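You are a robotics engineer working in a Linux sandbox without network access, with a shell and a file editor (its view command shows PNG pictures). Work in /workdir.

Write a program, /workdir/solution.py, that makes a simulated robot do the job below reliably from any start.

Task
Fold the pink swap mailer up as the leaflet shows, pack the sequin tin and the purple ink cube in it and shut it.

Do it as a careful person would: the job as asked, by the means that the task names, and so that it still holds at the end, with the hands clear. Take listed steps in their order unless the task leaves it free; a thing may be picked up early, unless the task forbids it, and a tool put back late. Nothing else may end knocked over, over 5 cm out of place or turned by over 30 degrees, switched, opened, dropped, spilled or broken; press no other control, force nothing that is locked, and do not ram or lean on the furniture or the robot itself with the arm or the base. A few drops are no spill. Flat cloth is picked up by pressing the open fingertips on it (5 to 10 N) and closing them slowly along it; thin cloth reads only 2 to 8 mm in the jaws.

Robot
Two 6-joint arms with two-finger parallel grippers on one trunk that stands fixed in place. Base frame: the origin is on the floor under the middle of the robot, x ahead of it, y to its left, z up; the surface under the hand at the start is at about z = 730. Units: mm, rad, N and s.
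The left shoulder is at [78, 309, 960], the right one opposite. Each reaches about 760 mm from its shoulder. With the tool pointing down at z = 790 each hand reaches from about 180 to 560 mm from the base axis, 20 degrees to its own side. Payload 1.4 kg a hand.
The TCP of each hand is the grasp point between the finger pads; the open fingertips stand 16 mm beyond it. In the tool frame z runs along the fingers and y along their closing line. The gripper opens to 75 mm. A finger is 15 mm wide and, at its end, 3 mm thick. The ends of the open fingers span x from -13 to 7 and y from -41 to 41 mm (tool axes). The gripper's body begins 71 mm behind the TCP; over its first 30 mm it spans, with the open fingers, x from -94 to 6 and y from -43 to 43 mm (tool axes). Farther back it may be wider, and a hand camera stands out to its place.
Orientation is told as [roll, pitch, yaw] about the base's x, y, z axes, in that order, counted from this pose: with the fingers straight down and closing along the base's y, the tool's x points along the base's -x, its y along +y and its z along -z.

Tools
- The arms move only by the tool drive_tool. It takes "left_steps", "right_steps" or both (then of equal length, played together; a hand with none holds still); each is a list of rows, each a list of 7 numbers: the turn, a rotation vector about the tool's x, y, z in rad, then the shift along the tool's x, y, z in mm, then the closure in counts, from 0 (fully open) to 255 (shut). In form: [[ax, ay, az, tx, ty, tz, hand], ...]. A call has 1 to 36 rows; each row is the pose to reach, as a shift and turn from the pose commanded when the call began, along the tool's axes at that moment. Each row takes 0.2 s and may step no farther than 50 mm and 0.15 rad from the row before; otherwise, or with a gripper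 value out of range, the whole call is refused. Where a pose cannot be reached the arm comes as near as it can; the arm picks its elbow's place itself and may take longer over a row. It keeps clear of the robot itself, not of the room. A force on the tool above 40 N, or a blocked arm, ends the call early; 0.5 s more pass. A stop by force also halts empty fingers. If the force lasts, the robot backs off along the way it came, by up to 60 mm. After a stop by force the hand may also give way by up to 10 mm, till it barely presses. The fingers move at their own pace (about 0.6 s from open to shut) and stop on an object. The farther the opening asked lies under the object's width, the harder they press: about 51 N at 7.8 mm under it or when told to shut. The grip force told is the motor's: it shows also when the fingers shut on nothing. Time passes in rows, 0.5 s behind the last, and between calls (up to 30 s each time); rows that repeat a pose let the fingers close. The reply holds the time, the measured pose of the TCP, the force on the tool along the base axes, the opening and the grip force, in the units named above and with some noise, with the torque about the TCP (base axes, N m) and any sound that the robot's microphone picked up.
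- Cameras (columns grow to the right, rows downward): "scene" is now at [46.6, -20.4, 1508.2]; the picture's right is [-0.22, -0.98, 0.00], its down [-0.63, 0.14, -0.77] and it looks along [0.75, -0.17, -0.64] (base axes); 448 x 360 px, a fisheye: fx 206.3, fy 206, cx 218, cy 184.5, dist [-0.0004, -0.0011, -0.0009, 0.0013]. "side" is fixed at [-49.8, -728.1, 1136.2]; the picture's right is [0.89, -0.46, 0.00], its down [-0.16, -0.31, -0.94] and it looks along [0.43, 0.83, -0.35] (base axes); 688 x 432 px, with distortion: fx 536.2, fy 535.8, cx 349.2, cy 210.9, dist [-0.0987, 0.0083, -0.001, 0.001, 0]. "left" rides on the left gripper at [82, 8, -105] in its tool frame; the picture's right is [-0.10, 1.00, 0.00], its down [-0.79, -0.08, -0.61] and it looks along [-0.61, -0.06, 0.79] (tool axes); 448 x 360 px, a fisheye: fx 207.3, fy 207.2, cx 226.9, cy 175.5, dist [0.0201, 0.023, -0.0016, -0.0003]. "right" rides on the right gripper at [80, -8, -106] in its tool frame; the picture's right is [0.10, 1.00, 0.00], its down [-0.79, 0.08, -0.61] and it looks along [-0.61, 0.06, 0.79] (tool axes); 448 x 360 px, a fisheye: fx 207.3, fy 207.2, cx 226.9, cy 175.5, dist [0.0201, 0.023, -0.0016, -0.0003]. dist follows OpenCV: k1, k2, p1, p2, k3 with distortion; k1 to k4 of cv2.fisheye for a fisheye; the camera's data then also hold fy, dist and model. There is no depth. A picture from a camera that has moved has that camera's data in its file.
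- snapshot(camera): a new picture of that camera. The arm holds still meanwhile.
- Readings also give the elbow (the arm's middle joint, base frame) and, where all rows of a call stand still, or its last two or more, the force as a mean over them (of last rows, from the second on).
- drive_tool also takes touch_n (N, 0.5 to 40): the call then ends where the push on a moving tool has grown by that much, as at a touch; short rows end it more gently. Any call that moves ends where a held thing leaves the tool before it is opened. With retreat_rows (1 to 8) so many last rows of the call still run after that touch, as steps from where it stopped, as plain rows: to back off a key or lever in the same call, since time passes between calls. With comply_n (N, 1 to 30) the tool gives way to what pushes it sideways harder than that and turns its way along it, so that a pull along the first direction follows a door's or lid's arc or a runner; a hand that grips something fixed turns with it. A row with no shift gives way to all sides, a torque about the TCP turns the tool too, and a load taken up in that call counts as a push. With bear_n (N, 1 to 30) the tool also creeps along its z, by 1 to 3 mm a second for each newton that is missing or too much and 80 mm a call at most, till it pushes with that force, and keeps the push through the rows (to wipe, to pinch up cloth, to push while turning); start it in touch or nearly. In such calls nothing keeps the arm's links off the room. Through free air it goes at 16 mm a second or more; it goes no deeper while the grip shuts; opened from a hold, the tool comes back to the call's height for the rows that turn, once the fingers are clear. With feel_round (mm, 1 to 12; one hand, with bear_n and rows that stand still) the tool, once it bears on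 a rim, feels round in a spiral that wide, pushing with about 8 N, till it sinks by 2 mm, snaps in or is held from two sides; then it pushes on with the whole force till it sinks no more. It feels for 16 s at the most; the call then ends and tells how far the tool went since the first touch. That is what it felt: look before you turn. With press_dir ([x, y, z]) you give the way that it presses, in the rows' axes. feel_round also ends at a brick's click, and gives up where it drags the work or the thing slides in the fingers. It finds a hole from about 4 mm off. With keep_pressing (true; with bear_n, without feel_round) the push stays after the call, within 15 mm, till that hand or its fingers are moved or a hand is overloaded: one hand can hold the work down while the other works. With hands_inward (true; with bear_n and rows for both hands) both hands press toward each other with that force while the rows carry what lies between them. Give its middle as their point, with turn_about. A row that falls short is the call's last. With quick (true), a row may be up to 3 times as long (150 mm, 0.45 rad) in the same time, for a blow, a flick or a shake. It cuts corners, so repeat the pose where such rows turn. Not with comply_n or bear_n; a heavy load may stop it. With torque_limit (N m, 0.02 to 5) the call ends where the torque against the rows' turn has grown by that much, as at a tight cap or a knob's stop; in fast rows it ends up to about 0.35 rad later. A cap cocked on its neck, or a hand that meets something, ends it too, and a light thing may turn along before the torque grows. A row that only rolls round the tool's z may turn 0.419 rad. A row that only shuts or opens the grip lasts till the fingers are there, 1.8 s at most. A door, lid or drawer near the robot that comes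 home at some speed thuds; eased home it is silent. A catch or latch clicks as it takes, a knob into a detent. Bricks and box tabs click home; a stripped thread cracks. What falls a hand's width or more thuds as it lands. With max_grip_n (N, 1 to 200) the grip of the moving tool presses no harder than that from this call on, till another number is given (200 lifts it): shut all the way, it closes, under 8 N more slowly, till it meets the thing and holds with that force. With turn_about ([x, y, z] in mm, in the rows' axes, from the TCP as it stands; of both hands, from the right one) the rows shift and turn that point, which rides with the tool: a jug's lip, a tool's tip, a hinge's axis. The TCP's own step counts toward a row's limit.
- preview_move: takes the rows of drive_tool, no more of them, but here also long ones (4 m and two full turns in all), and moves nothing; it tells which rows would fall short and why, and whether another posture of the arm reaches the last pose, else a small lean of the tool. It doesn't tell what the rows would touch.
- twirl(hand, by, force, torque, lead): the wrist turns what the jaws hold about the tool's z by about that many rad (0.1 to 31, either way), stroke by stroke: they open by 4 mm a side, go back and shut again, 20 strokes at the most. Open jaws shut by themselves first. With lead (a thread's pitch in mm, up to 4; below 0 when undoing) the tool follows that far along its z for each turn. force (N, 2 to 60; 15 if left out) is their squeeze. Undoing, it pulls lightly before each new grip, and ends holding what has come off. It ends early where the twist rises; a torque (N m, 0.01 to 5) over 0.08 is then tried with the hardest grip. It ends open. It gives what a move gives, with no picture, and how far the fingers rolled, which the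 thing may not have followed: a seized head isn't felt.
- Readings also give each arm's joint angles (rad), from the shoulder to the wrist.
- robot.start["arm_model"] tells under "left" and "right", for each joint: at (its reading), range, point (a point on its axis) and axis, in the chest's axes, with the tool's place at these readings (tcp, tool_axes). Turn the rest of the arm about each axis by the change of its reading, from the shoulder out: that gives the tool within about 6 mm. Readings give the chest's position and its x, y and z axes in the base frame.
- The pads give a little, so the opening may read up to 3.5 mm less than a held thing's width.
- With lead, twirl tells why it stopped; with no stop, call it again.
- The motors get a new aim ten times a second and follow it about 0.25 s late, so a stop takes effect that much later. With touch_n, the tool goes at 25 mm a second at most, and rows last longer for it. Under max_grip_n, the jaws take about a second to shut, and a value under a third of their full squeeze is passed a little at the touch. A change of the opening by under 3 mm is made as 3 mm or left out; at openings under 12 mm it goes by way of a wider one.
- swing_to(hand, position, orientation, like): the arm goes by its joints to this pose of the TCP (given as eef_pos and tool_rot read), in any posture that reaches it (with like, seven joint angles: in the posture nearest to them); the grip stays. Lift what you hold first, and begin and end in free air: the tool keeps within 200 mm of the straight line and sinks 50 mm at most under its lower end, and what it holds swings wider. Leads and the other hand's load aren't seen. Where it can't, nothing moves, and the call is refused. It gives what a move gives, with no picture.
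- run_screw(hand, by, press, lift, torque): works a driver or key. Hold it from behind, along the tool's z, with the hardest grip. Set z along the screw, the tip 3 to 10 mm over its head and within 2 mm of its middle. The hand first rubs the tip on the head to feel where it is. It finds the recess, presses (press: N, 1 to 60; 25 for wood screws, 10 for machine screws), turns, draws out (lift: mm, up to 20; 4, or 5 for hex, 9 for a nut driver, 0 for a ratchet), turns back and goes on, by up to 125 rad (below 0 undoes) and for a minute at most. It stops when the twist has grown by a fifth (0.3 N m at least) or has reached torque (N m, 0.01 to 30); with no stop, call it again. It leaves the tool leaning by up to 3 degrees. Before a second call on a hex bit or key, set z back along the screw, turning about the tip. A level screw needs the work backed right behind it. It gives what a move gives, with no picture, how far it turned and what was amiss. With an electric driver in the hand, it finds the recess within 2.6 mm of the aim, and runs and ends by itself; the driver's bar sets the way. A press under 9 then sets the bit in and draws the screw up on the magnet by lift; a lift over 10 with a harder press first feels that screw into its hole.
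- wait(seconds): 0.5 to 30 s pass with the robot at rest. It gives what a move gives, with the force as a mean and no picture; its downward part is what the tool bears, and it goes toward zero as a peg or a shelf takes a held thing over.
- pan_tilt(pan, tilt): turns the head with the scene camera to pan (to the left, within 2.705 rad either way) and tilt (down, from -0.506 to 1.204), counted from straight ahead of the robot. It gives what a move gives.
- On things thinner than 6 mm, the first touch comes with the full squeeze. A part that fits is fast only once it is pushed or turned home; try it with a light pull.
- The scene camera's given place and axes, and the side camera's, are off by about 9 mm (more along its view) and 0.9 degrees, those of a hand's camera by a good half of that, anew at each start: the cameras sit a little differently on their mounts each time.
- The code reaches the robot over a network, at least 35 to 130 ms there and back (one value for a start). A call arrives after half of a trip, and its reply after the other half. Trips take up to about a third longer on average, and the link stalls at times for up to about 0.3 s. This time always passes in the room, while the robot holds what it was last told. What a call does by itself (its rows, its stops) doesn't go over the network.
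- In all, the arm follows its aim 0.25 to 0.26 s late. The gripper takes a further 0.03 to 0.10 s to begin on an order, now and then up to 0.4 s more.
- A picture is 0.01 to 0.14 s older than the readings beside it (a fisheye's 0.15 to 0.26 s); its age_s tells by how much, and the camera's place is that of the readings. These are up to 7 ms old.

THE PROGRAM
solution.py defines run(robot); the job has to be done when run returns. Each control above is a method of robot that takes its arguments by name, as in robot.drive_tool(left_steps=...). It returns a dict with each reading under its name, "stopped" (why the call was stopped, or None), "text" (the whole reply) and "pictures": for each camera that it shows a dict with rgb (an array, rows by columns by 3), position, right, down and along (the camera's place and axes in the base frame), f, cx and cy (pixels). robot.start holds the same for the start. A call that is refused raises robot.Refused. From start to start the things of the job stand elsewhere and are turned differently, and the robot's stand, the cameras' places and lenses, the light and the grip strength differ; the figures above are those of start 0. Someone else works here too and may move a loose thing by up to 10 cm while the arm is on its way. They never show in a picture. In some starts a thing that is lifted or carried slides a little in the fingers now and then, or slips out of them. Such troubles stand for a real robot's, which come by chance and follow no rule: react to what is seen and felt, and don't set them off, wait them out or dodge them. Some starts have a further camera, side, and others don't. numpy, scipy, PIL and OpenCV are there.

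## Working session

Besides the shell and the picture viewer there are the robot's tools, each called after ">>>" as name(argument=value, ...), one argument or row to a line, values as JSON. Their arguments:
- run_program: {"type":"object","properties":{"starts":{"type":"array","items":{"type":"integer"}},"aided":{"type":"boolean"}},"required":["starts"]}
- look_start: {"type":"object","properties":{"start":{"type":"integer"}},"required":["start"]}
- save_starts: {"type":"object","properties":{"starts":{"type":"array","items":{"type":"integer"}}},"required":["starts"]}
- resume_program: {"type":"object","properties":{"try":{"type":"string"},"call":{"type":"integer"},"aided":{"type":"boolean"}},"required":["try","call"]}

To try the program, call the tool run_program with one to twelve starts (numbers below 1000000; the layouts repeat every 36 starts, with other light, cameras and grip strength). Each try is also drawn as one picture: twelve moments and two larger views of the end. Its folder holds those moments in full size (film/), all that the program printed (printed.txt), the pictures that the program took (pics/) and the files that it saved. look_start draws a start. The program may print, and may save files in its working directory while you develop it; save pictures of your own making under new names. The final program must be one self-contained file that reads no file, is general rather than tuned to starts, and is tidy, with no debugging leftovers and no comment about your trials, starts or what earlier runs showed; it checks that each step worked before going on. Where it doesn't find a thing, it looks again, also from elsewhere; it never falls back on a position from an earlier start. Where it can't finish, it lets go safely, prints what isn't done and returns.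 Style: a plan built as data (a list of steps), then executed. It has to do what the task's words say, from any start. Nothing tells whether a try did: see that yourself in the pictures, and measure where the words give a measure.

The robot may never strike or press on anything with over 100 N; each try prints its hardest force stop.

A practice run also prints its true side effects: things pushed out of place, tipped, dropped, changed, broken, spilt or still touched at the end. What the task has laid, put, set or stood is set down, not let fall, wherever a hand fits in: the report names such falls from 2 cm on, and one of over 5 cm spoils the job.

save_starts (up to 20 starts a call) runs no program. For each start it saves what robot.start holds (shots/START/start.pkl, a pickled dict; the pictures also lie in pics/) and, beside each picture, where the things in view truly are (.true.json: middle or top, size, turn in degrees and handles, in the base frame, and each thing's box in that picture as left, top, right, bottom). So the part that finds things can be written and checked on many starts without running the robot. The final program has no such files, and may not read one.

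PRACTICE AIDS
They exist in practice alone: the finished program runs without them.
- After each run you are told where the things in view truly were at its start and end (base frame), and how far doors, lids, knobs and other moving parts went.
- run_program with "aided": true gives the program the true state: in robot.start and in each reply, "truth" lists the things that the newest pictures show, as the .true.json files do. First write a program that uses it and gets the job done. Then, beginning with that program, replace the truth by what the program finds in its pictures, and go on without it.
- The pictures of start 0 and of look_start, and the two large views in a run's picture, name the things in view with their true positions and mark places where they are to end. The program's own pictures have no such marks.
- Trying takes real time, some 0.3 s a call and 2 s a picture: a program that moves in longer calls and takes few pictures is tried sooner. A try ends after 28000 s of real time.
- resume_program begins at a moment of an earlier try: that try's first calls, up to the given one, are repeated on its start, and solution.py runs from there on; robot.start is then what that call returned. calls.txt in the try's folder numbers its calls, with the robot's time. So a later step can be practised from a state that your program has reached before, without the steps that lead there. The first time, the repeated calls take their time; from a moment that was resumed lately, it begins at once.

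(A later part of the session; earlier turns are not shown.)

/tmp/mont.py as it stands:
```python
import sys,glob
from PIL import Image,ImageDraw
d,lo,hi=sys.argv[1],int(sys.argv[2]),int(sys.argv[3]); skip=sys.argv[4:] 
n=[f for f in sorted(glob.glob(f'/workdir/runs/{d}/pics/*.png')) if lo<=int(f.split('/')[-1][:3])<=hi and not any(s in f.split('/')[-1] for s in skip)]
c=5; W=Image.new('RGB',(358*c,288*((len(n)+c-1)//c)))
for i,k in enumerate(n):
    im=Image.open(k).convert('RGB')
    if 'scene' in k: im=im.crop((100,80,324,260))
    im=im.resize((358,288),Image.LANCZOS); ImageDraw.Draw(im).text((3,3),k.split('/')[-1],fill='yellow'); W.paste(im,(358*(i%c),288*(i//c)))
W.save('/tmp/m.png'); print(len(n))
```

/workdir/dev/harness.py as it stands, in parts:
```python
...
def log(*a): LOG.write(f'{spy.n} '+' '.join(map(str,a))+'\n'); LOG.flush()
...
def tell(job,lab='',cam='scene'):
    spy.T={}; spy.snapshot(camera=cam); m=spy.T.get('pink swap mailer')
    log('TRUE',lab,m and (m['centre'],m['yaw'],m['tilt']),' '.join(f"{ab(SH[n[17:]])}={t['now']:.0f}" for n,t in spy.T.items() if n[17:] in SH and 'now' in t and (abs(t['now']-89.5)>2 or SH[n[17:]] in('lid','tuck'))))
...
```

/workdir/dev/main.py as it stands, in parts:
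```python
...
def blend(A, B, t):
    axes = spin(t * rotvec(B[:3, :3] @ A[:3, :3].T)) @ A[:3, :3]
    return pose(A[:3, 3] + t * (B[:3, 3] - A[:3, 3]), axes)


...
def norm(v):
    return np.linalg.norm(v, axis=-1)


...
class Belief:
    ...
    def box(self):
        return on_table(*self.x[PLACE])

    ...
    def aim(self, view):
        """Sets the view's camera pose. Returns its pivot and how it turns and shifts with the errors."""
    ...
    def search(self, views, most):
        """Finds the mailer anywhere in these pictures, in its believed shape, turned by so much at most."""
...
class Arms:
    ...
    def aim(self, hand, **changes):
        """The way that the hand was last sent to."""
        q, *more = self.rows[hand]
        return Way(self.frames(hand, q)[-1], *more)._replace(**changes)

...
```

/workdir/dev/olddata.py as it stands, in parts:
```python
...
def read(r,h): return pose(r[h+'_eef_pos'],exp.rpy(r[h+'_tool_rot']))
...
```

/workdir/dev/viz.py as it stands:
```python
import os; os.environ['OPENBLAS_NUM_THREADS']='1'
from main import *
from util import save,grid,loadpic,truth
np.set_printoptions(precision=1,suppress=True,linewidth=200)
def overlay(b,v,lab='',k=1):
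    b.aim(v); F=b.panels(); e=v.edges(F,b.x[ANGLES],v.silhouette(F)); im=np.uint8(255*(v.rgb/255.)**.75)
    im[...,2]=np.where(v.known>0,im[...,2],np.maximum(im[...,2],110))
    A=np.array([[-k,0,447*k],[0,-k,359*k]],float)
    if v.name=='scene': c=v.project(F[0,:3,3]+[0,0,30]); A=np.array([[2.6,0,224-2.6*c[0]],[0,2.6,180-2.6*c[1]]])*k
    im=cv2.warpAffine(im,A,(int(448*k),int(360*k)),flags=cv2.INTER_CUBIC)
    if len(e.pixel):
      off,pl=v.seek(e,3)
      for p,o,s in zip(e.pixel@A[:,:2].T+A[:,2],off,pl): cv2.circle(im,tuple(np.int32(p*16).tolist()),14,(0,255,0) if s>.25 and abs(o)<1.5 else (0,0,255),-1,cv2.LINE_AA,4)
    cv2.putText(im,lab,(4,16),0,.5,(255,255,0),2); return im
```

>>> run_program(
  starts=[6203],
  aided=true,
)

```text
start 6203: the program ran to its end; ended at 572 s after 309 calls; force stops 0; side effects: swap box front is still touched; picture: runs/118_start6203/film.png
truly, at the start (base frame, mm): pink swap mailer middle [296.0, -14.0, 731.0], turned -94.0 degrees; sequin tin middle [311.0, -447.0, 739.0], turned -111.0 degrees; pink swap mailer inside top [300.0, -15.0, 732.0], turned -94.0 degrees; purple ink cube middle [434.0, 153.0, 739.0], turned -171.0 degrees; pink swap mailer right inner wall middle [285.0, -171.0, 731.0], turned to -0.0 degrees (shut 90.0, open 0.0); pink swap mailer right wall top middle [287.0, -145.0, 731.0], turned to -0.0 degrees (shut 90.0, open 0.0); teal pennant middle [282.0, 485.0, 738.0], turned -90.0 degrees; pink swap mailer right back ear middle [362.0, -119.0, 731.0], turned to 0.0 degrees (shut 90.0, open 0.0); pink swap mailer right outer wall middle [289.0, -119.0, 731.0], turned to -0.0 degrees (shut 90.0, open 0.0); purple pennant middle [352.0, 460.0, 738.0], turned -90.0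 degrees; pink swap mailer right lid wing middle [440.0, -115.0, 731.0], turned to 0.0 degrees (shut 90.0, open 0.0); yellow pennant middle [352.0, 535.0, 738.0], turned -90.0 degrees; pink swap mailer right front ear middle [216.0, -109.0, 731.0], turned to -0.0 degrees (shut 90.0, open 0.0); letter r sticker middle [422.0, 485.0, 738.0], turned -90.0 degrees; beige release board middle [387.0, 532.0, 732.0], turned -90.0 degrees; pink pennant middle [282.0, 585.0, 738.0], turned -90.0 degrees
truly, at the end (base frame, mm): pink swap mailer middle [434.0, 2.0, 731.0], turned -91.0 degrees; sequin tin middle [311.0, -447.0, 739.0], turned -111.0 degrees; pink swap mailer inside top [438.0, 2.0, 732.0], turned -91.0 degrees; purple ink cube middle [514.0, 322.0, 739.0], turned -179.0 degrees; pink swap mailer right front ear middle [404.0, -77.0, 754.0], turned to 86.2 degrees (shut 90.0, open 0.0); pink swap mailer left front ear middle [406.0, 82.0, 754.0], turned to 87.2 degrees (shut 90.0, open 0.0); pink swap mailer left inner wall middle [436.0, 96.0, 780.0], turned to 47.6 degrees (shut 90.0, open 0.0); pink swap mailer front wall middle [383.0, 3.0, 755.0], turned to 89.7 degrees (shut 90.0, open 0.0); pink swap mailer left wall top middle [436.0, 117.0, 767.0], turned to 59.9 degrees (shut 90.0, open 0.0); pink swap mailer left outer wall middle [436.0, 100.0, 748.0], turned to 44.1 degrees (shut 90.0, open 0.0); pink swap mailer right outer wall middle [433.0, -103.0, 732.0], turned to 0.3 degrees (shut 90.0, open 0.0); pink swap mailer right back ear middle [463.0, -80.0, 755.0], turned to 81.7 degrees (shut 90.0, open 0.0); pink swap mailer left back ear middle [465.0, 82.0, 754.0], turned to 84.9 degrees (shut 90.0, open 0.0); pink swap mailer right wall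 top middle [432.0, -129.0, 732.0], turned to 0.4 degrees (shut 90.0, open 0.0); pink swap mailer left lid wing middle [492.0, 92.0, 831.0], turned to 0.0 degrees (shut 90.0, open 0.0); pink swap mailer back wall middle [486.0, 1.0, 755.0], turned to 88.4 degrees (shut 90.0, open 0.0)
truly, parts that move: pink swap mailer right inner wall turns from 90 (shut) to 0 (open) degrees: -0 at the start, -0 to -0 on the way, -0 at the end; pink swap mailer right wall top turns from 90 (shut) to 0 (open) degrees: -0 at the start, -0 to 0.4 on the way, 0.4 at the end; pink swap mailer right back ear turns from 90 (shut) to 0 (open) degrees: 0 at the start, -58.4 to 147.4 on the way, 81.7 at the end; pink swap mailer right outer wall turns from 90 (shut) to 0 (open) degrees: -0 at the start, -0 to 2.4 on the way, 0.3 at the end; pink swap mailer right lid wing turns from 90 (shut) to 0 (open) degrees: 0 at the start, 0 to 0.1 on the way, 0 at the end; pink swap mailer right front ear turns from 90 (shut) to 0 (open) degrees: -0 at the start, -0.3 to 155.1 on the way, 86.2 at the end; pink swap mailer left inner wall turns from 90 (shut) to 0 (open) degrees: -0 at the start, -0.1 to 87.7 on the way, 47.6 at the end; pink swap mailer back wall turns from 90 (shut) to 0 (open) degrees: -0 at the start, -0 to 157.5 on the way, 88.4 at the end
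277 roll the left side wall over and lock it: it did not come out as it should
293 roll the left side wall over and lock it: it did not come out as it should
309 roll the left side wall over and lock it: it did not come out as it should
FAILED 17 roll the left side wall over and lock it
```

```bash
cd /workdir && cp dev/main.py solution.py; ls runs/118_start6203/*.pkl; sed -n '/STEP 15/,$p' runs/118_start6203/log.txt | cut -c1-250
```

```text
runs/118_start6203/ck_100.pkl
runs/118_start6203/ck_113.pkl
runs/118_start6203/ck_151.pkl
runs/118_start6203/ck_163.pkl
runs/118_start6203/ck_176.pkl
runs/118_start6203/ck_190.pkl
runs/118_start6203/ck_212.pkl
runs/118_start6203/ck_219.pkl
runs/118_start6203/ck_23.pkl
runs/118_start6203/ck_245.pkl
runs/118_start6203/ck_252.pkl
runs/118_start6203/ck_39.pkl
runs/118_start6203/ck_43.pkl
runs/118_start6203/ck_57.pkl
runs/118_start6203/ck_65.pkl
runs/118_start6203/ck_7.pkl
runs/118_start6203/ck_87.pkl
219 STEP 15 fold the left back ear in
220 move let_go:1036 l lag [-2.3 -5.1 -3.6] F [-1.  -0.   0.9] g 1.5
222 move let_go:1041 l lag [-1.3  1.   3. ] F [ 0.1  0.2 -0.5] g 23.6
228 look bring_to_station:1467 lrs [0.96] [437.  -3. -95.] d [-7.8 -9.8 -1.3]  F=53 B=86 L=-2 T=0 LBE=-33 RFE=88 RBE=84 
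231 look bring_to_station:1472 r [0.97] [438.  -1. -95.] d [-7.3 -8.3 -1.1]  F=52/52 B=87/85 L=-3/-1 T=0/-1 LBE=-33 RFE=87/86 RBE=85/82 
233 move bring_to_station:1475 r lag [ 0.2  0.2 -0.7] F [0.1 0.  1.2] g 40.0
235 move bring_to_station:1478 r lag [ 0.7 -4.1 -1.8] F [-0.6 -1.4  2. ] g 1.5
238 look bring_to_station:1480 lr [0.94] [424.  -2. -90.] d [-5.9 -8.8 -0.4] tilt1 F=89/90 B=88/85 L=-4/-1 T=0/-1 LBE=-32 RFE=87/86 RBE=85/82 
238 TIGHT fold_ear:1508 l card start 265 min 4 end 4
240 move fold_ear:1509 l lag [-0.  -2.  -0.1] F [-0.7 -0.9  0.8] g 0.0
241 move fold_ear:1510 l lag [-0.7  1.1 -0.8] F [ 0.3 -1.6  0.2] g 0.0
245 look fold_ear:1513 lr [0.98] [424.  -3. -90.] d [-5.2 -9.7 -0.4] tilt1 F=91/90 B=84/83 L=-3 T=0 LBE=89/82! RFE=86/86 RBE=87/82 
245 STEP 16 fold the left front ear in
247 move fold_ear:1509 l lag [-0.4  4.3 -0.4] F [-0.5 -0.5 -0.3] g 0.0
248 move fold_ear:1510 l lag [0.8 0.6 1.9] F [ 0.7  1.1 -0.4] g 0.0
252 look fold_ear:1513 lr [0.97] [424.  -2. -90.] d [-4.6 -8.9 -0.4] tilt1 F=90/90 B=84/83 L=-2 T=0 LFE=88/87 LBE=88/82! RFE=85/86 RBE=87/82 
252 STEP 17 roll the left side wall over and lock it
254 move straighten_back:1524 l lag [0.8 2.5 2.9] F [-0.1  2.5 -0.7] g 0.0
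255 move straighten_back:1525 l lag [-0.5  0.2 -1.1] F [ 0.9 -1.3  0.4] g 0.0
258 look straighten_back:1526 lr [0.95] [419.  -2. -90.] d [-5.6 -8.8 -1. ] tilt1 F=93/91 B=92/92 L=-1/-1 T=0 LFE=90/87 LBE=85/82 RFE=85/86 RBE=85/82 
260 move roll_side:1546 r lag [ 1.7 -1.1  0.5] F [-0.2  0.5 -0.5] g 1.5
261 move roll_side:1547 l lag [3.3 1.1 2.7] F [-2.1  0.8 -0.3] g 0.0
262 move roll_side:1548 r lag [-0.3  0.3 -1.5] F [ 0.1 -0.5  0.1] g 1.5 l lag [2.2 0.4 3.6] F [-1.5  0.6 -0.9] g 0.0
263 move roll_side:1554 l lag [1.1 3.5 1.4] F [-1.  -0.4  1.3] g 29.9
265 look roll_side:1555 l [0.97] [420.  -6. -91.] d [ -5.4 -11.7  -1. ]  F=92/91 B=89/86 L=-4 T=0 LFE=90/89 LBE=84/89 LO=90/89 LT=8/6 LI=6/6 RFE=86/86 RBE=84/82 
266 move roll_side:1558 l lag [-2.3  2.9 -2.1] F [-0.8 -0.7  3.2] g 33.0
267 move roll_side:1564 l lag [ -2.6 -31.3 -40.5] F [-2.9 -3.8 14.1] g 26.4
268 move roll_side:1567 l lag [ -8.7 -39.8 -41.6] F [-3.  -0.6  9.3] g 2.0
270 move roll_side:1569 l lag [ -7.2 -34.8 -38. ] F [-3.3 -2.7 25.2] g 2.4
271 move let_go:1036 l lag [ -9.  -40.3 -43.4] F [-3.2 -2.2 10. ] g 2.2
273 move let_go:1041 l lag [ 1.3 -5.3 -0.7] F [ 1.   2.7 -0.3] g 24.1
277 look roll_side:1576 lrs [0.97] [414.  -5. -90.] d [ -5.6 -10.1  -1.3]  F=93/92 B=89/86 L=-6 T=0 LFE=93/89 LBE=81/86 LO=66/66 LT=33/83! LI=58/4! RFE=85/86 RBE=85/82 
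277 PRINT roll the left side wall over and lock it: it did not come out as it should
277 TIGHT roll_side:1550 l card start 1 min 0 end 58
279 move roll_side:1554 l lag [ 0.1  3.1 -0.2] F [-1.1 -0.7  1.2] g 29.9
281 look roll_side:1555 l [0.82] [415.  -6. -90.] d [ -8.2 -10.9  -0.4]  F=95/91 B=88/85 L=-5 T=0 LFE=93/88 LBE=81/84 LO=90/55! LT=4/76! LI=1/2 RFE=85/86 RBE=84/82 
282 move roll_side:1558 l lag [-1.9  3.9 -2.2] F [ 1.  -0.7  2.8] g 33.0
283 move roll_side:1564 l lag [ -6.1 -15.7 -40.8] F [-2.8 -8.  21.2] g 27.9
284 move roll_side:1567 l lag [-17.6 -19.3 -44.1] F [-2.1 -7.3 18.4] g 7.1
286 move roll_side:1569 l lag [-25.6 -17.4 -35.8] F [-1.  -7.  27.6] g 1.9
287 move let_go:1036 l lag [-27.1 -23.1 -42.6] F [-1.7 -7.3 16.8] g 1.9
289 move let_go:1041 l lag [2.6 0.  2.8] F [ 1.3  1.1 -1.8] g 24.0
293 look roll_side:1576 lrs [0.95] [425.  -4. -91.] d [-5.5 -8.8 -0.8]  F=91/90 B=90/88 L=-5 T=1 LFE=93/87 LBE=83/85 LO=49/49 LT=58/60 LI=50/48 RFE=83/86 RBE=85/82 
293 PRINT roll the left side wall over and lock it: it did not come out as it should
295 move roll_side:1554 l lag [0.  4.7 0.7] F [ 0.6 -1.7 -0.1] g 30.4
297 look roll_side:1555 l [0.81] [424.  -6. -91.] d [ -5.9 -11.2  -0.8]  F=90/90 B=90/88 L=-6 T=1 LFE=93/87 LBE=85/85 LO=92/49! LT=11/60! LI=7/48! RFE=84/86 RBE=84/82 
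298 move roll_side:1558 l lag [-3.   3.8 -1.9] F [-1.2 -0.5  2.8] g 33.5
299 move roll_side:1564 l lag [ -6.9 -15.9 -40.3] F [-2.9 -8.3 20. ] g 25.8
300 move roll_side:1567 l lag [-15.3 -20.2 -42.3] F [-2.6 -6.9 17.5] g 5.4
302 move roll_side:1569 l lag [-16.1 -17.2 -37.5] F [ -2.6 -10.7  30. ] g 5.6
303 move let_go:1036 l lag [-17.6 -22.  -44.2] F [-2.1 -8.7 17.6] g 5.6
305 move let_go:1041 l lag [ 0.3 -0.1  1.9] F [ 0.6  1.4 -0.5] g 27.5
309 look roll_side:1576 lrs [0.95] [428.  -7. -92.] d [-6.4 -8.9 -0.7]  F=90/90 B=91/88 L=-5 T=1 LFE=92/87 LBE=84/85 LO=45/44 LT=64/60 LI=44/48 RFE=83/86 RBE=85/82 
309 PRINT roll the left side wall over and lock it: it did not come out as it should
309 END sim 572 real 696 cpu 32 pics 95
```

```bash
cd /workdir && cat > /tmp/rolls.py <<'E'
import glob,re
import numpy as np
rows=[]
for f in sorted(glob.glob('runs/*/log.txt'),key=lambda f:int(f.split('/')[1].split('_')[0])):
    run=int(f.split('/')[1].split('_')[0])
    if run<70: continue
    L=open(f).read().split('\n'); side='';st=0
    for i,l in enumerate(L):
        if 'STEP' in l: side='L' if 'left side' in l else 'R' if 'right side' in l else ''; st=0
        if 'straighten' in l: st=1
        if side and re.search(r'look roll_side:\d+ [lr]s? \[',l):
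            g=lambda k:(re.search(r' '+k+r'=(-?\d+(/-?\d+)?)',l) or [0,''])[1]
            lag=[re.search(r'lag \[([^\]]*)\] F \[([^\]]*)\]',x) for x in L[i+1:i+3]]
            lag=[np.round(np.linalg.norm(np.array(m[1].split(),float))) if m else None for m in lag]
            rows.append((f.split('/')[1],side,st,g('F'),g('B'),lag))
for r in rows:
    if r[1]=='L' or (r[5][1] or 99)>9: print(*r)
E
python3 /tmp/rolls.py | sed 's/np.float64//g'
```

```text
075_start4 L 0   [(4.0), (4.0)]
075_start3 L 0   [(5.0), (5.0)]
075_start1 L 0   [(4.0), (5.0)]
079_start4 L 0   [(3.0), (3.0)]
079_start27 L 0   [(3.0), (7.0)]
079_start5 L 0   [(3.0), (5.0)]
079_start9 L 0   [(3.0), (4.0)]
079_start7 L 0   [(6.0), (5.0)]
079_start20 L 0   [(3.0), (4.0)]
079_start2 L 0   [(4.0), (5.0)]
079_start6 L 0   [(5.0), (6.0)]
079_start8 L 0   [(3.0), (4.0)]
083_start10 L 0   [(4.0), (4.0)]
083_start20 L 0   [(3.0), (4.0)]
083_start14 L 0   [(3.0), (4.0)]
083_start0 L 0   [(4.0), (4.0)]
083_start27 L 0   [(5.0), (5.0)]
083_start5 L 0   [(4.0), (4.0)]
083_start13 L 0   [(3.0), (4.0)]
083_start1 L 0   [(5.0), (5.0)]
083_start12 L 0   [(5.0), (2.0)]
083_start3 L 0   [(5.0), (3.0)]
083_start11 L 0   [(4.0), (5.0)]
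083_start34 L 0   [(4.0), (5.0)]
089_start40 L 1 93/90 88/86 [(4.0), (6.0)]
089_start234 L 1 92/90 88 [(4.0), (4.0)]
089_start29 L 0 91/90 85/84 [(4.0), (3.0)]
089_start38 L 1 93/91 89/87 [(4.0), (4.0)]
089_start43 L 1 92/91 87/84 [(4.0), (3.0)]
089_start44 L 1 93/91 90/88 [(4.0), (4.0)]
089_start30 L 1 92/91 88/86 [(5.0), (5.0)]
089_start532 L 0 91/90 86 [(3.0), (4.0)]
089_start35 L 0 91/91 85/84 [(5.0), (3.0)]
089_start31 L 1 92/91 89/86 [(6.0), (4.0)]
089_start33 L 0 92/90 86/84 [(4.0), (5.0)]
093_start77 L 1 92/91 89/86 [(5.0), (5.0)]
093_start42 L 1 91/91 89/86 [(5.0), (5.0)]
093_start99 L 1 92/92 89/87 [(5.0), (3.0)]
093_start32 L 1 93/91 87/85 [(4.0), (4.0)]
093_start70 L 1 92/91 87/85 [(4.0), (4.0)]
093_start71 L 0 92/91 86/84 [(3.0), (4.0)]
093_start45 L 1 93/91 87/84 [(7.0), (3.0)]
093_start75 L 1 92/91 89/87 [(3.0), (5.0)]
093_start56 L 1 92/91 90/87 [(4.0), (4.0)]
093_start73 L 1 91/91 90/87 [(5.0), (6.0)]
093_start532 L 1 91/90 90/88 [(3.0), (4.0)]
093_start96 L 1 91/90 89/87 [(5.0), (5.0)]
100_start1304 L 1 91/91 90 [(2.0), (5.0)]
100_start1045 L 0 92/91 86/84 [(4.0), (5.0)]
100_start2092 L 0 90/90 86/84 [(5.0), (4.0)]
100_start2063 L 1 91/90 89/86 [(5.0), (5.0)]
100_start2039 L 1 92/90 86 [(7.0), (3.0)]
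100_start2039 R 0   [(26.0), (36.0)]
100_start2001 L 1 91/90 90/88 [(5.0), (4.0)]
100_start2010 L 1 92/91 88/86 [(4.0), (5.0)]
100_start2062 L 1 92/91 88 [(5.0), (3.0)]
100_start2042 L 1 91/90 89/86 [(3.0), (5.0)]
100_start2073 L 1 92/91 90/87 [(4.0), (5.0)]
104_start4019 L 1 91/91 87 [(6.0), None]
104_start4019 R 0   [(5.0), None]
105_start2039 R 0   [(4.0), None]
107_start2039 L 1 93/91 86 [(7.0), (3.0)]
113_start5457 L 1 92/90 90/88 [(5.0), (3.0)]
118_start6203 L 1 92/91 89/86 [(4.0), (51.0)]
118_start6203 L 1 95/91 88/85 [(5.0), (44.0)]
118_start6203 L 1 90/90 90/88 [(5.0), (44.0)]
```

```bash
cd /workdir && cat src/60_motion.py | sed -n 1,260p
```

```text
# ---------------------------------------------------------------- moving

# A pose of the fingers, the point on them that works, the force that it is to give, and the opening.
Way = namedtuple("Way", "T tip force gap", defaults=(TIP, np.zeros(3), None))
# The same for one row of a call, by joint angles.
Row = namedtuple("Row", "q tip force gap")


def leaning(toward, lean, roll=0):
    """Tool axes with the fingers leaning from straight down toward a compass direction."""
    return turn(Z, toward) @ turn(Y, -lean) @ turn(Z, roll) @ np.diag([-1., 1, -1])


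def sideways(lean):
    """Tool axes with the jaws closing in the y-z plane and the fingers leaning toward +y."""
    return leaning(90, lean, -90)


def jaws(closing, pointing):
    """Tool axes from the line along which the jaws close and the way that the fingers point."""
    z = unit(np.asarray(pointing, float))
    y = unit(closing - z * (z @ closing))
    return np.column_stack([np.cross(y, z), y, z])


def outward(hand, point):
    """The compass direction from the shoulder to the point."""
    return heading(point[:2] - SHOULDER[hand][:2])


class Stance:
    """Makes ways in a frame. They are written for the frame's right half; sign -1 mirrors them."""

    def __init__(self, frame, sign=1):
        self.frame, self.sign = frame, sign

    def __call__(self, point, axes, tip=TIP, force=(0, 0, 0), gap=None):
        mirror, flip = np.array([self.sign, 1, 1]), np.array([1, self.sign, 1])
        axes, tip, force = mirror[:, None] * axes * flip, flip * tip, mirror * force
        return Way(self.frame @ pose(mirror * point - axes @ tip, axes), tip, self.frame[:3, :3] @ force, gap)


over_table = Stance(on_table(0, 0))


def shifted(way, by):
    return way._replace(T=pose(by) @ way.T)


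def drawn_back(way, by):
    return shifted(way, -by * way.T[:3, 2])


class Arms:
    """Moves the true fingertips: it allows for the arms' errors, and bends their soft joints for a wanted force."""

    def __init__(self, robot, belief):
        self.robot, self.belief, self.reply = robot, belief, robot.start
        self.rows = {hand: Row(None, TIP, None, self.opening(hand)) for hand in HANDS}
        self.sent, self.clicks, self.still = {}, 0, False
        for hand in HANDS:
            self.start_afresh(hand)

    def start_afresh(self, hand):
        self.sent[hand] = self.reading(hand)
        self.rows[hand] = self.rows[hand]._replace(q=self.joints(hand), force=np.zeros(3))

    def reading(self, hand):
        axes = Rotation.from_euler("xyz", self.reply[hand + "_tool_rot"]).as_matrix() @ leaning(0, 0)
        return pose(self.reply[hand + "_eef_pos"], axes)

    def opening(self, hand):
        return self.reply[hand + "_finger_gap"]

    def joints(self, hand):
        return joints_for(hand, self.reading(hand))[0]

    def frames(self, hand, q=None):
        return arm_frames(hand, self.joints(hand) if q is None else q, self.belief.error(hand))

    def aim(self, hand, **changes):
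        """The way that the hand was last sent to."""
        q, *more = self.rows[hand]
        return Way(self.frames(hand, q)[-1], *more)._replace(**changes)

    def lag(self, hand):
        """From where the working point is to where it was sent."""
        way = self.aim(hand)
        return apply(way.T, way.tip) - apply(self.frames(hand)[-1], way.tip)

    def solve(self, hand, T):
        q, room = joints_for(hand, T)
        for _ in range(4):
            q, room = joints_for(hand, T @ inv(self.frames(hand, q)[-1]) @ arm_frames(hand, q)[-1])
        return q, room

    def reaches(self, hand, ways, spare=.05):
        for way in ways:
            q, room = self.solve(hand, way.T)
            if room < spare or gap_to_pedestal(arm_balls(arm_frames(hand, q))) < 25:
                return False
        return True

    def command(self, hand, row):
        frames = arm_frames(hand, row.q)
        q = row.q + levers(frames, apply(frames[-1], row.tip)) @ row.force / STIFFNESS
        return arm_frames(hand, np.clip(q, LIMITS[:, 0] + .01, LIMITS[:, 1] - .01))

    def drive(self, rows, hold=0, **options):
        rows = {hand: line + line[-1:] * hold for hand, line in rows.items()}
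        frames = {hand: [self.command(hand, row) for row in rows.get(hand, [self.rows[hand]])] for hand in HANDS}
        left, right = np.broadcast_arrays(*([arm_balls(F) for F in frames[hand]] for hand in HANDS))
        room = [min(gap_between(a, b, False), gap_to_pedestal(a), gap_to_pedestal(b)) for a, b in zip(left, right)]
        if min(room) < min(5, room[0] - 1):
            raise Trouble("an arm would come too near the robot itself")
        for begin in range(0, len(left), 36):
            steps = {}
            for hand, line in rows.items():
                part = list(zip(frames[hand], line))[begin:begin + 36]
                moves = [(inv(self.sent[hand]) @ F[-1], row.gap) for F, row in part]
                steps[hand + "_steps"] = [[*rotvec(D[:3, :3]), *D[:3, 3], int(round(np.clip(255 - 3.4 * gap, 0, 255)))]
                                          for D, gap in moves]
            self.reply, self.still = self.robot.drive_tool(**steps, **options), False
            self.clicks += "click" in str(self.reply.get("heard"))
            last = min(begin + 36, len(left)) - 1
            for hand, line in rows.items():
                self.sent[hand], self.rows[hand] = frames[hand][last][-1], line[last]
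            halted = [hand for hand in HANDS if self.reply["stopped"]
                      or any(key.startswith(hand + " hand out of reach") for key in self.reply)]
            for hand in halted:
                self.start_afresh(hand)
            if halted:
                raise Trouble(self.reply["stopped"] or f"the {halted[0]} hand fell short")

    def move(self, paths, speed=120, hold=0, **options):
        """Takes hands along straight lines through their ways, in step with each other."""
        last, rows = {hand: self.aim(hand) for hand in paths}, {hand: [] for hand in paths}
        for k in range(max(map(len, paths.values()))):
            goal = {hand: ways[min(k, len(ways) - 1)] for hand, ways in paths.items()}
            count = 1 + int(max(max(5 * norm(b.T[:3, 3] - a.T[:3, 3]) / speed, norm(b.force - a.force) / 2.5,
                                    norm(rotvec(a.T[:3, :3].T @ b.T[:3, :3])) / .12)
                                for a, b in zip(last.values(), goal.values())))
            for hand, b in goal.items():
                a = last[hand]
                last[hand] = b = b._replace(gap=a.gap if b.gap is None else b.gap)
                for t in np.arange(1, count + 1) / count:
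                    q, room = self.solve(hand, blend(a.T, b.T, t))
                    if room < -.03:
                        raise Trouble(f"the {hand} hand cannot reach there")
                    rows[hand].append(Row(q, b.tip, a.force + t * (b.force - a.force), a.gap + t * (b.gap - a.gap)))
        self.drive(rows, hold, **options)

    def swing(self, hand, legs):
        """Takes a free hand by its joints along legs: from a posture, to a posture, with an opening."""
        rows = [self.rows[hand]._replace(tip=TIP, force=np.zeros(3))]
        for start, end, gap in legs:
            if abs(gap - rows[-1].gap) > 3:
                rows += [rows[-1]] * 2 * (len(rows) > 1) + [rows[-1]._replace(gap=gap)]
            samples = [arm_frames(hand, q)[-1] for q in np.linspace(start, end, 9)]
            steps = [inv(A) @ B for A, B in zip(samples, samples[1:])]
            count = int(.99 + 8 * max(max(norm(D[:3, 3]) / 36, norm(rotvec(D[:3, :3])) / .135) for D in steps))
            rows += [rows[-1]._replace(q=q) for q in np.linspace(start, end, count + 1)[1:]]
        self.drive({hand: rows})

    def grip(self, hand, gap, force=200):
        self.drive({hand: [self.rows[hand]._replace(gap=gap)]}, hold=3, max_grip_n=force)
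        return self.opening(hand)

    def wait(self, seconds):
        self.reply, self.still = self.robot.wait(seconds=seconds), True

    def settle(self, hand, most=2):
        """Against springy card: changes the push, by a few N at most, till the working point is where it was sent."""
        for _ in range(2):
            row, lag = self.rows[hand], self.lag(hand)
            if norm(lag) < 2:
                break
            frames = arm_frames(hand, row.q)
            J = levers(frames, apply(frames[-1], row.tip))
            more = .85 * np.linalg.solve(J.T @ (J / STIFFNESS[:, None]), lag)
            self.drive({hand: [row._replace(force=row.force + more * min(1, most / norm(more)))]}, hold=1)
```

```bash
cd /workdir && cat > solution.py <<'E'
import sys; sys.path.insert(0,'/workdir/dev')
import harness, main
from main import *
m0=harness.move0
class Done(Exception): pass
def m1(arms,paths,speed=120,hold=0,**k):
    if hold==10 or hold==20:
        (hand,ways),=paths.items()
        a=arms.aim(hand); R=arms.belief.box[:3,:3].T
        for b in ways[:3 if hold==10 else 1]:
            for t in ((1,) if hold==10 else (.25,.5,.75,1)):
                w=b._replace(T=blend(a.T,b.T,t),force=a.force+t*(b.force-a.force))
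                m0(arms,{hand:[w]},speed,3)
                harness.log('lag',R@arms.lag(hand),R@arms.reply[hand+'_force'])
                harness.tell(None,'l','left'); harness.tell(None,'r','right')
            a=b
        if hold==20: harness.tell(None,'s','scene'); raise Done
    else: m0(arms,paths,speed,hold,**k)
harness.move0=m1
def run(robot):
    try: harness.run(robot,resume=('118_start6203',252),until=17)
    except Done: pass
E
```

```text
(no output)
```

>>> resume_program(
  try="118_start6203",
  call=252,
  aided=true,
)

```text
start 6203: the program ran to its end; ended at 498 s after 35 calls; force stops 0; side effects: swap box front is still touched; swap box left inner is still touched; picture: runs/119_start6203/film.png
truly, at the start (base frame, mm): pink swap mailer middle [296.0, -14.0, 731.0], turned -94.0 degrees; sequin tin middle [311.0, -447.0, 739.0], turned -111.0 degrees; pink swap mailer inside top [300.0, -15.0, 732.0], turned -94.0 degrees; purple ink cube middle [434.0, 153.0, 739.0], turned -171.0 degrees; pink swap mailer right inner wall middle [285.0, -171.0, 731.0], turned to -0.0 degrees (shut 90.0, open 0.0); pink swap mailer right wall top middle [287.0, -145.0, 731.0], turned to -0.0 degrees (shut 90.0, open 0.0); teal pennant middle [282.0, 485.0, 738.0], turned -90.0 degrees; pink swap mailer right back ear middle [362.0, -119.0, 731.0], turned to 0.0 degrees (shut 90.0, open 0.0); pink swap mailer right outer wall middle [289.0, -119.0, 731.0], turned to -0.0 degrees (shut 90.0, open 0.0); purple pennant middle [352.0, 460.0, 738.0], turned -90.0 degrees; pink swap mailer right lid wing middle [440.0, -115.0, 731.0], turned to 0.0 degrees (shut 90.0, open 0.0); yellow pennant middle [352.0, 535.0, 738.0],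 turned -90.0 degrees; pink swap mailer right front ear middle [216.0, -109.0, 731.0], turned to -0.0 degrees (shut 90.0, open 0.0); letter r sticker middle [422.0, 485.0, 738.0], turned -90.0 degrees; beige release board middle [387.0, 532.0, 732.0], turned -90.0 degrees; pink pennant middle [282.0, 585.0, 738.0], turned -90.0 degrees
truly, at the end (base frame, mm): pink swap mailer middle [428.0, 4.0, 732.0], turned -90.0 degrees; sequin tin middle [311.0, -447.0, 739.0], turned -111.0 degrees; pink swap mailer inside top [432.0, 4.0, 733.0], turned -90.0 degrees; purple ink cube middle [514.0, 322.0, 739.0], turned -179.0 degrees; pink swap mailer left wall top middle [428.0, 82.0, 778.0], turned to 103.2 degrees (shut 90.0, open 0.0); pink swap mailer left inner wall middle [428.0, 60.0, 765.0], turned to 21.3 degrees (shut 90.0, open 0.0); pink swap mailer left outer wall middle [428.0, 84.0, 755.0], turned to 90.5 degrees (shut 90.0, open 0.0); pink swap mailer left front ear middle [400.0, 82.0, 753.0], turned to 90.0 degrees (shut 90.0, open 0.0); pink swap mailer right front ear middle [400.0, -76.0, 754.0], turned to 86.3 degrees (shut 90.0, open 0.0); pink swap mailer left back ear middle [459.0, 82.0, 755.0], turned to 90.0 degrees (shut 90.0, open 0.0); pink swap mailer front wall middle [378.0, 4.0, 755.0], turned to 90.7 degrees (shut 90.0, open 0.0); pink swap mailer right outer wall middle [428.0, -101.0, 733.0], turned to 0.3 degrees (shut 90.0, open 0.0); pink swap mailer left lid wing middle [486.0, 94.0, 831.0], turned to 0.0 degrees (shut 90.0, open 0.0); pink swap mailer right back ear middle [459.0, -78.0, 756.0], turned to 81.8 degrees (shut 90.0, open 0.0); pink swap mailer back wall middle [481.0, 4.0, 756.0], turned to 86.5 degrees (shut 90.0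, open 0.0); pink swap mailer right wall top middle [428.0, -128.0, 733.0], turned to 0.4 degrees (shut 90.0, open 0.0)
truly, parts that move: pink swap mailer right inner wall turns from 90 (shut) to 0 (open) degrees: -0 at the start, -0 to -0 on the way, -0 at the end; pink swap mailer right wall top turns from 90 (shut) to 0 (open) degrees: -0 at the start, -0 to 0.4 on the way, 0.4 at the end; pink swap mailer right back ear turns from 90 (shut) to 0 (open) degrees: 0 at the start, -58.4 to 147.4 on the way, 81.8 at the end; pink swap mailer right outer wall turns from 90 (shut) to 0 (open) degrees: -0 at the start, -0 to 2.4 on the way, 0.3 at the end; pink swap mailer right lid wing turns from 90 (shut) to 0 (open) degrees: 0 at the start, 0 to 0.1 on the way, 0 at the end; pink swap mailer right front ear turns from 90 (shut) to 0 (open) degrees: -0 at the start, -0.3 to 155.1 on the way, 86.3 at the end; pink swap mailer left inner wall turns from 90 (shut) to 0 (open) degrees: -0 at the start, -0.1 to 21.3 on the way, 21.3 at the end; pink swap mailer back wall turns from 90 (shut) to 0 (open) degrees: -0 at the start, -0 to 157.5 on the way, 86.5 at the end
```

```bash
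cd /workdir && cp solution.py dev/probe119.py; cp dev/main.py solution.py; cat runs/119_start6203/log.txt | cut -c1-250; ls runs/119_start6203/pics/*.png | wc -l; python3 /tmp/mont.py 119_start6203 0 999
```

```text
252 STEP 17 roll the left side wall over and lock it
254 move straighten_back:1524 l lag [1.  2.3 2.6] F [-0.4  1.3 -0.3] g 0.0
255 move straighten_back:1525 l lag [-0.2  0.3 -0.5] F [ 0.7 -4.3  0.1] g 0.0
258 look straighten_back:1526 lr [0.95] [420.  -2. -90.] d [-5.5 -8.9 -1. ] tilt1 F=93/91 B=92/92 L=-1/-1 T=0 LFE=89/87 LBE=85/82 RFE=85/86 RBE=85/82 
260 move roll_side:1546 r lag [ 1.4 -0.5  0.4] F [-0.3 -0.3  0. ] g 1.5
261 move roll_side:1547 l lag [3.2 1.8 2.8] F [-0.8  0.6 -1.3] g 0.0
262 move roll_side:1548 r lag [-1.  -1.  -1.4] F [-0.3  0.3  1.3] g 1.5 l lag [2.6 0.6 2.8] F [-1.4  1.5 -1.7] g 0.0
263 move roll_side:1554 l lag [1.  3.6 2.4] F [-0.8 -0.5 -0.3] g 29.9
265 look roll_side:1555 l [0.99] [420.  -5. -91.] d [ -5.7 -11.3  -1.1]  F=92/91 B=88/86 L=-4 T=1 LFE=86/90 LBE=84/90 LO=90/90 LT=9/6 LI=6/6 RFE=86/86 RBE=83/82 
266 lag [-1.9  6.6  3.7] [-1.9 -0.3  0.9]
267 TRUE l ([428.0, 4.0, 732.0], -90.0, 0) LT=38 LI=12 RFE=86 LW=0 RO=0 RBE=82 RT=0 L=-1
268 TRUE r ([428.0, 4.0, 732.0], -90.0, 0) LT=38 LI=12 RFE=86 LW=0 RO=0 RBE=82 RT=0 L=-1
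269 lag [-4.2  3.7  0.1] [-1.7 -0.9  0.9]
270 TRUE l ([428.0, 3.0, 732.0], -90.0, 0) LI=12 LT=68 RFE=86 LW=0 RO=0 RBE=82 L=-1 RT=0
271 TRUE r ([428.0, 3.0, 732.0], -90.0, 0) LI=12 LT=68 RFE=86 LW=0 RO=0 RBE=82 L=-1 RT=0
272 lag [-2.2  3.   0.7] [ 0.4 -0.8  0.7]
273 TRUE l ([428.0, 4.0, 732.0], -90.0, 0) LI=11 RFE=86 LW=0 RO=0 RBE=82 B=86 RT=0
274 TRUE r ([428.0, 4.0, 732.0], -90.0, 0) LI=11 RFE=86 LW=0 RO=0 RBE=82 B=86 RT=0
274 move roll_side:1558 l lag [-2.2  3.   0.7] F [ 0.4 -0.8  0.7] g 33.0
275 lag [-2.   3.   3.2] [0.5 0.  2. ]
276 TRUE l ([428.0, 4.0, 732.0], -90.0, 0) LT=100 LI=10 RFE=86 RO=0 LW=0 RBE=82 B=86 RT=0
277 TRUE r ([428.0, 4.0, 732.0], -90.0, 0) LT=100 LI=10 RFE=86 RO=0 LW=0 RBE=82 B=86 RT=0
278 lag [-1.3  3.2  1.2] [ 0.5 -0.2  0.9]
279 TRUE l ([428.0, 4.0, 732.0], -90.0, 0) LT=102 LI=11 RFE=86 RO=0 LW=0 RBE=82 B=86 RT=0
280 TRUE r ([428.0, 4.0, 732.0], -90.0, 0) LT=102 LI=11 RFE=86 RO=0 LW=0 RBE=82 B=86 RT=0
281 lag [-1.2  2.7  0.2] [ 0.6 -0.3  1.6]
282 TRUE l ([428.0, 4.0, 732.0], -90.0, 0) LT=103 LI=16 RFE=86 RO=0 LW=0 RBE=82 B=86 RT=0
283 TRUE r ([428.0, 4.0, 732.0], -90.0, 0) LT=103 LI=16 RFE=86 RO=0 LW=0 RBE=82 B=86 RT=0
284 lag [-1.6  2.1  0.5] [-0.3  0.1  1.3]
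285 TRUE l ([428.0, 4.0, 732.0], -90.0, 0) LT=103 LI=21 RFE=86 RO=0 LW=0 RBE=82 B=86 RT=0
286 TRUE r ([428.0, 4.0, 732.0], -90.0, 0) LT=103 LI=21 RFE=86 RO=0 LW=0 RBE=82 B=86 RT=0
287 TRUE s ([428.0, 4.0, 732.0], -90.0, 0) LT=103 LI=21 RFE=86 RO=0 LW=0 RBE=82 B=86 RT=0
19
19
```

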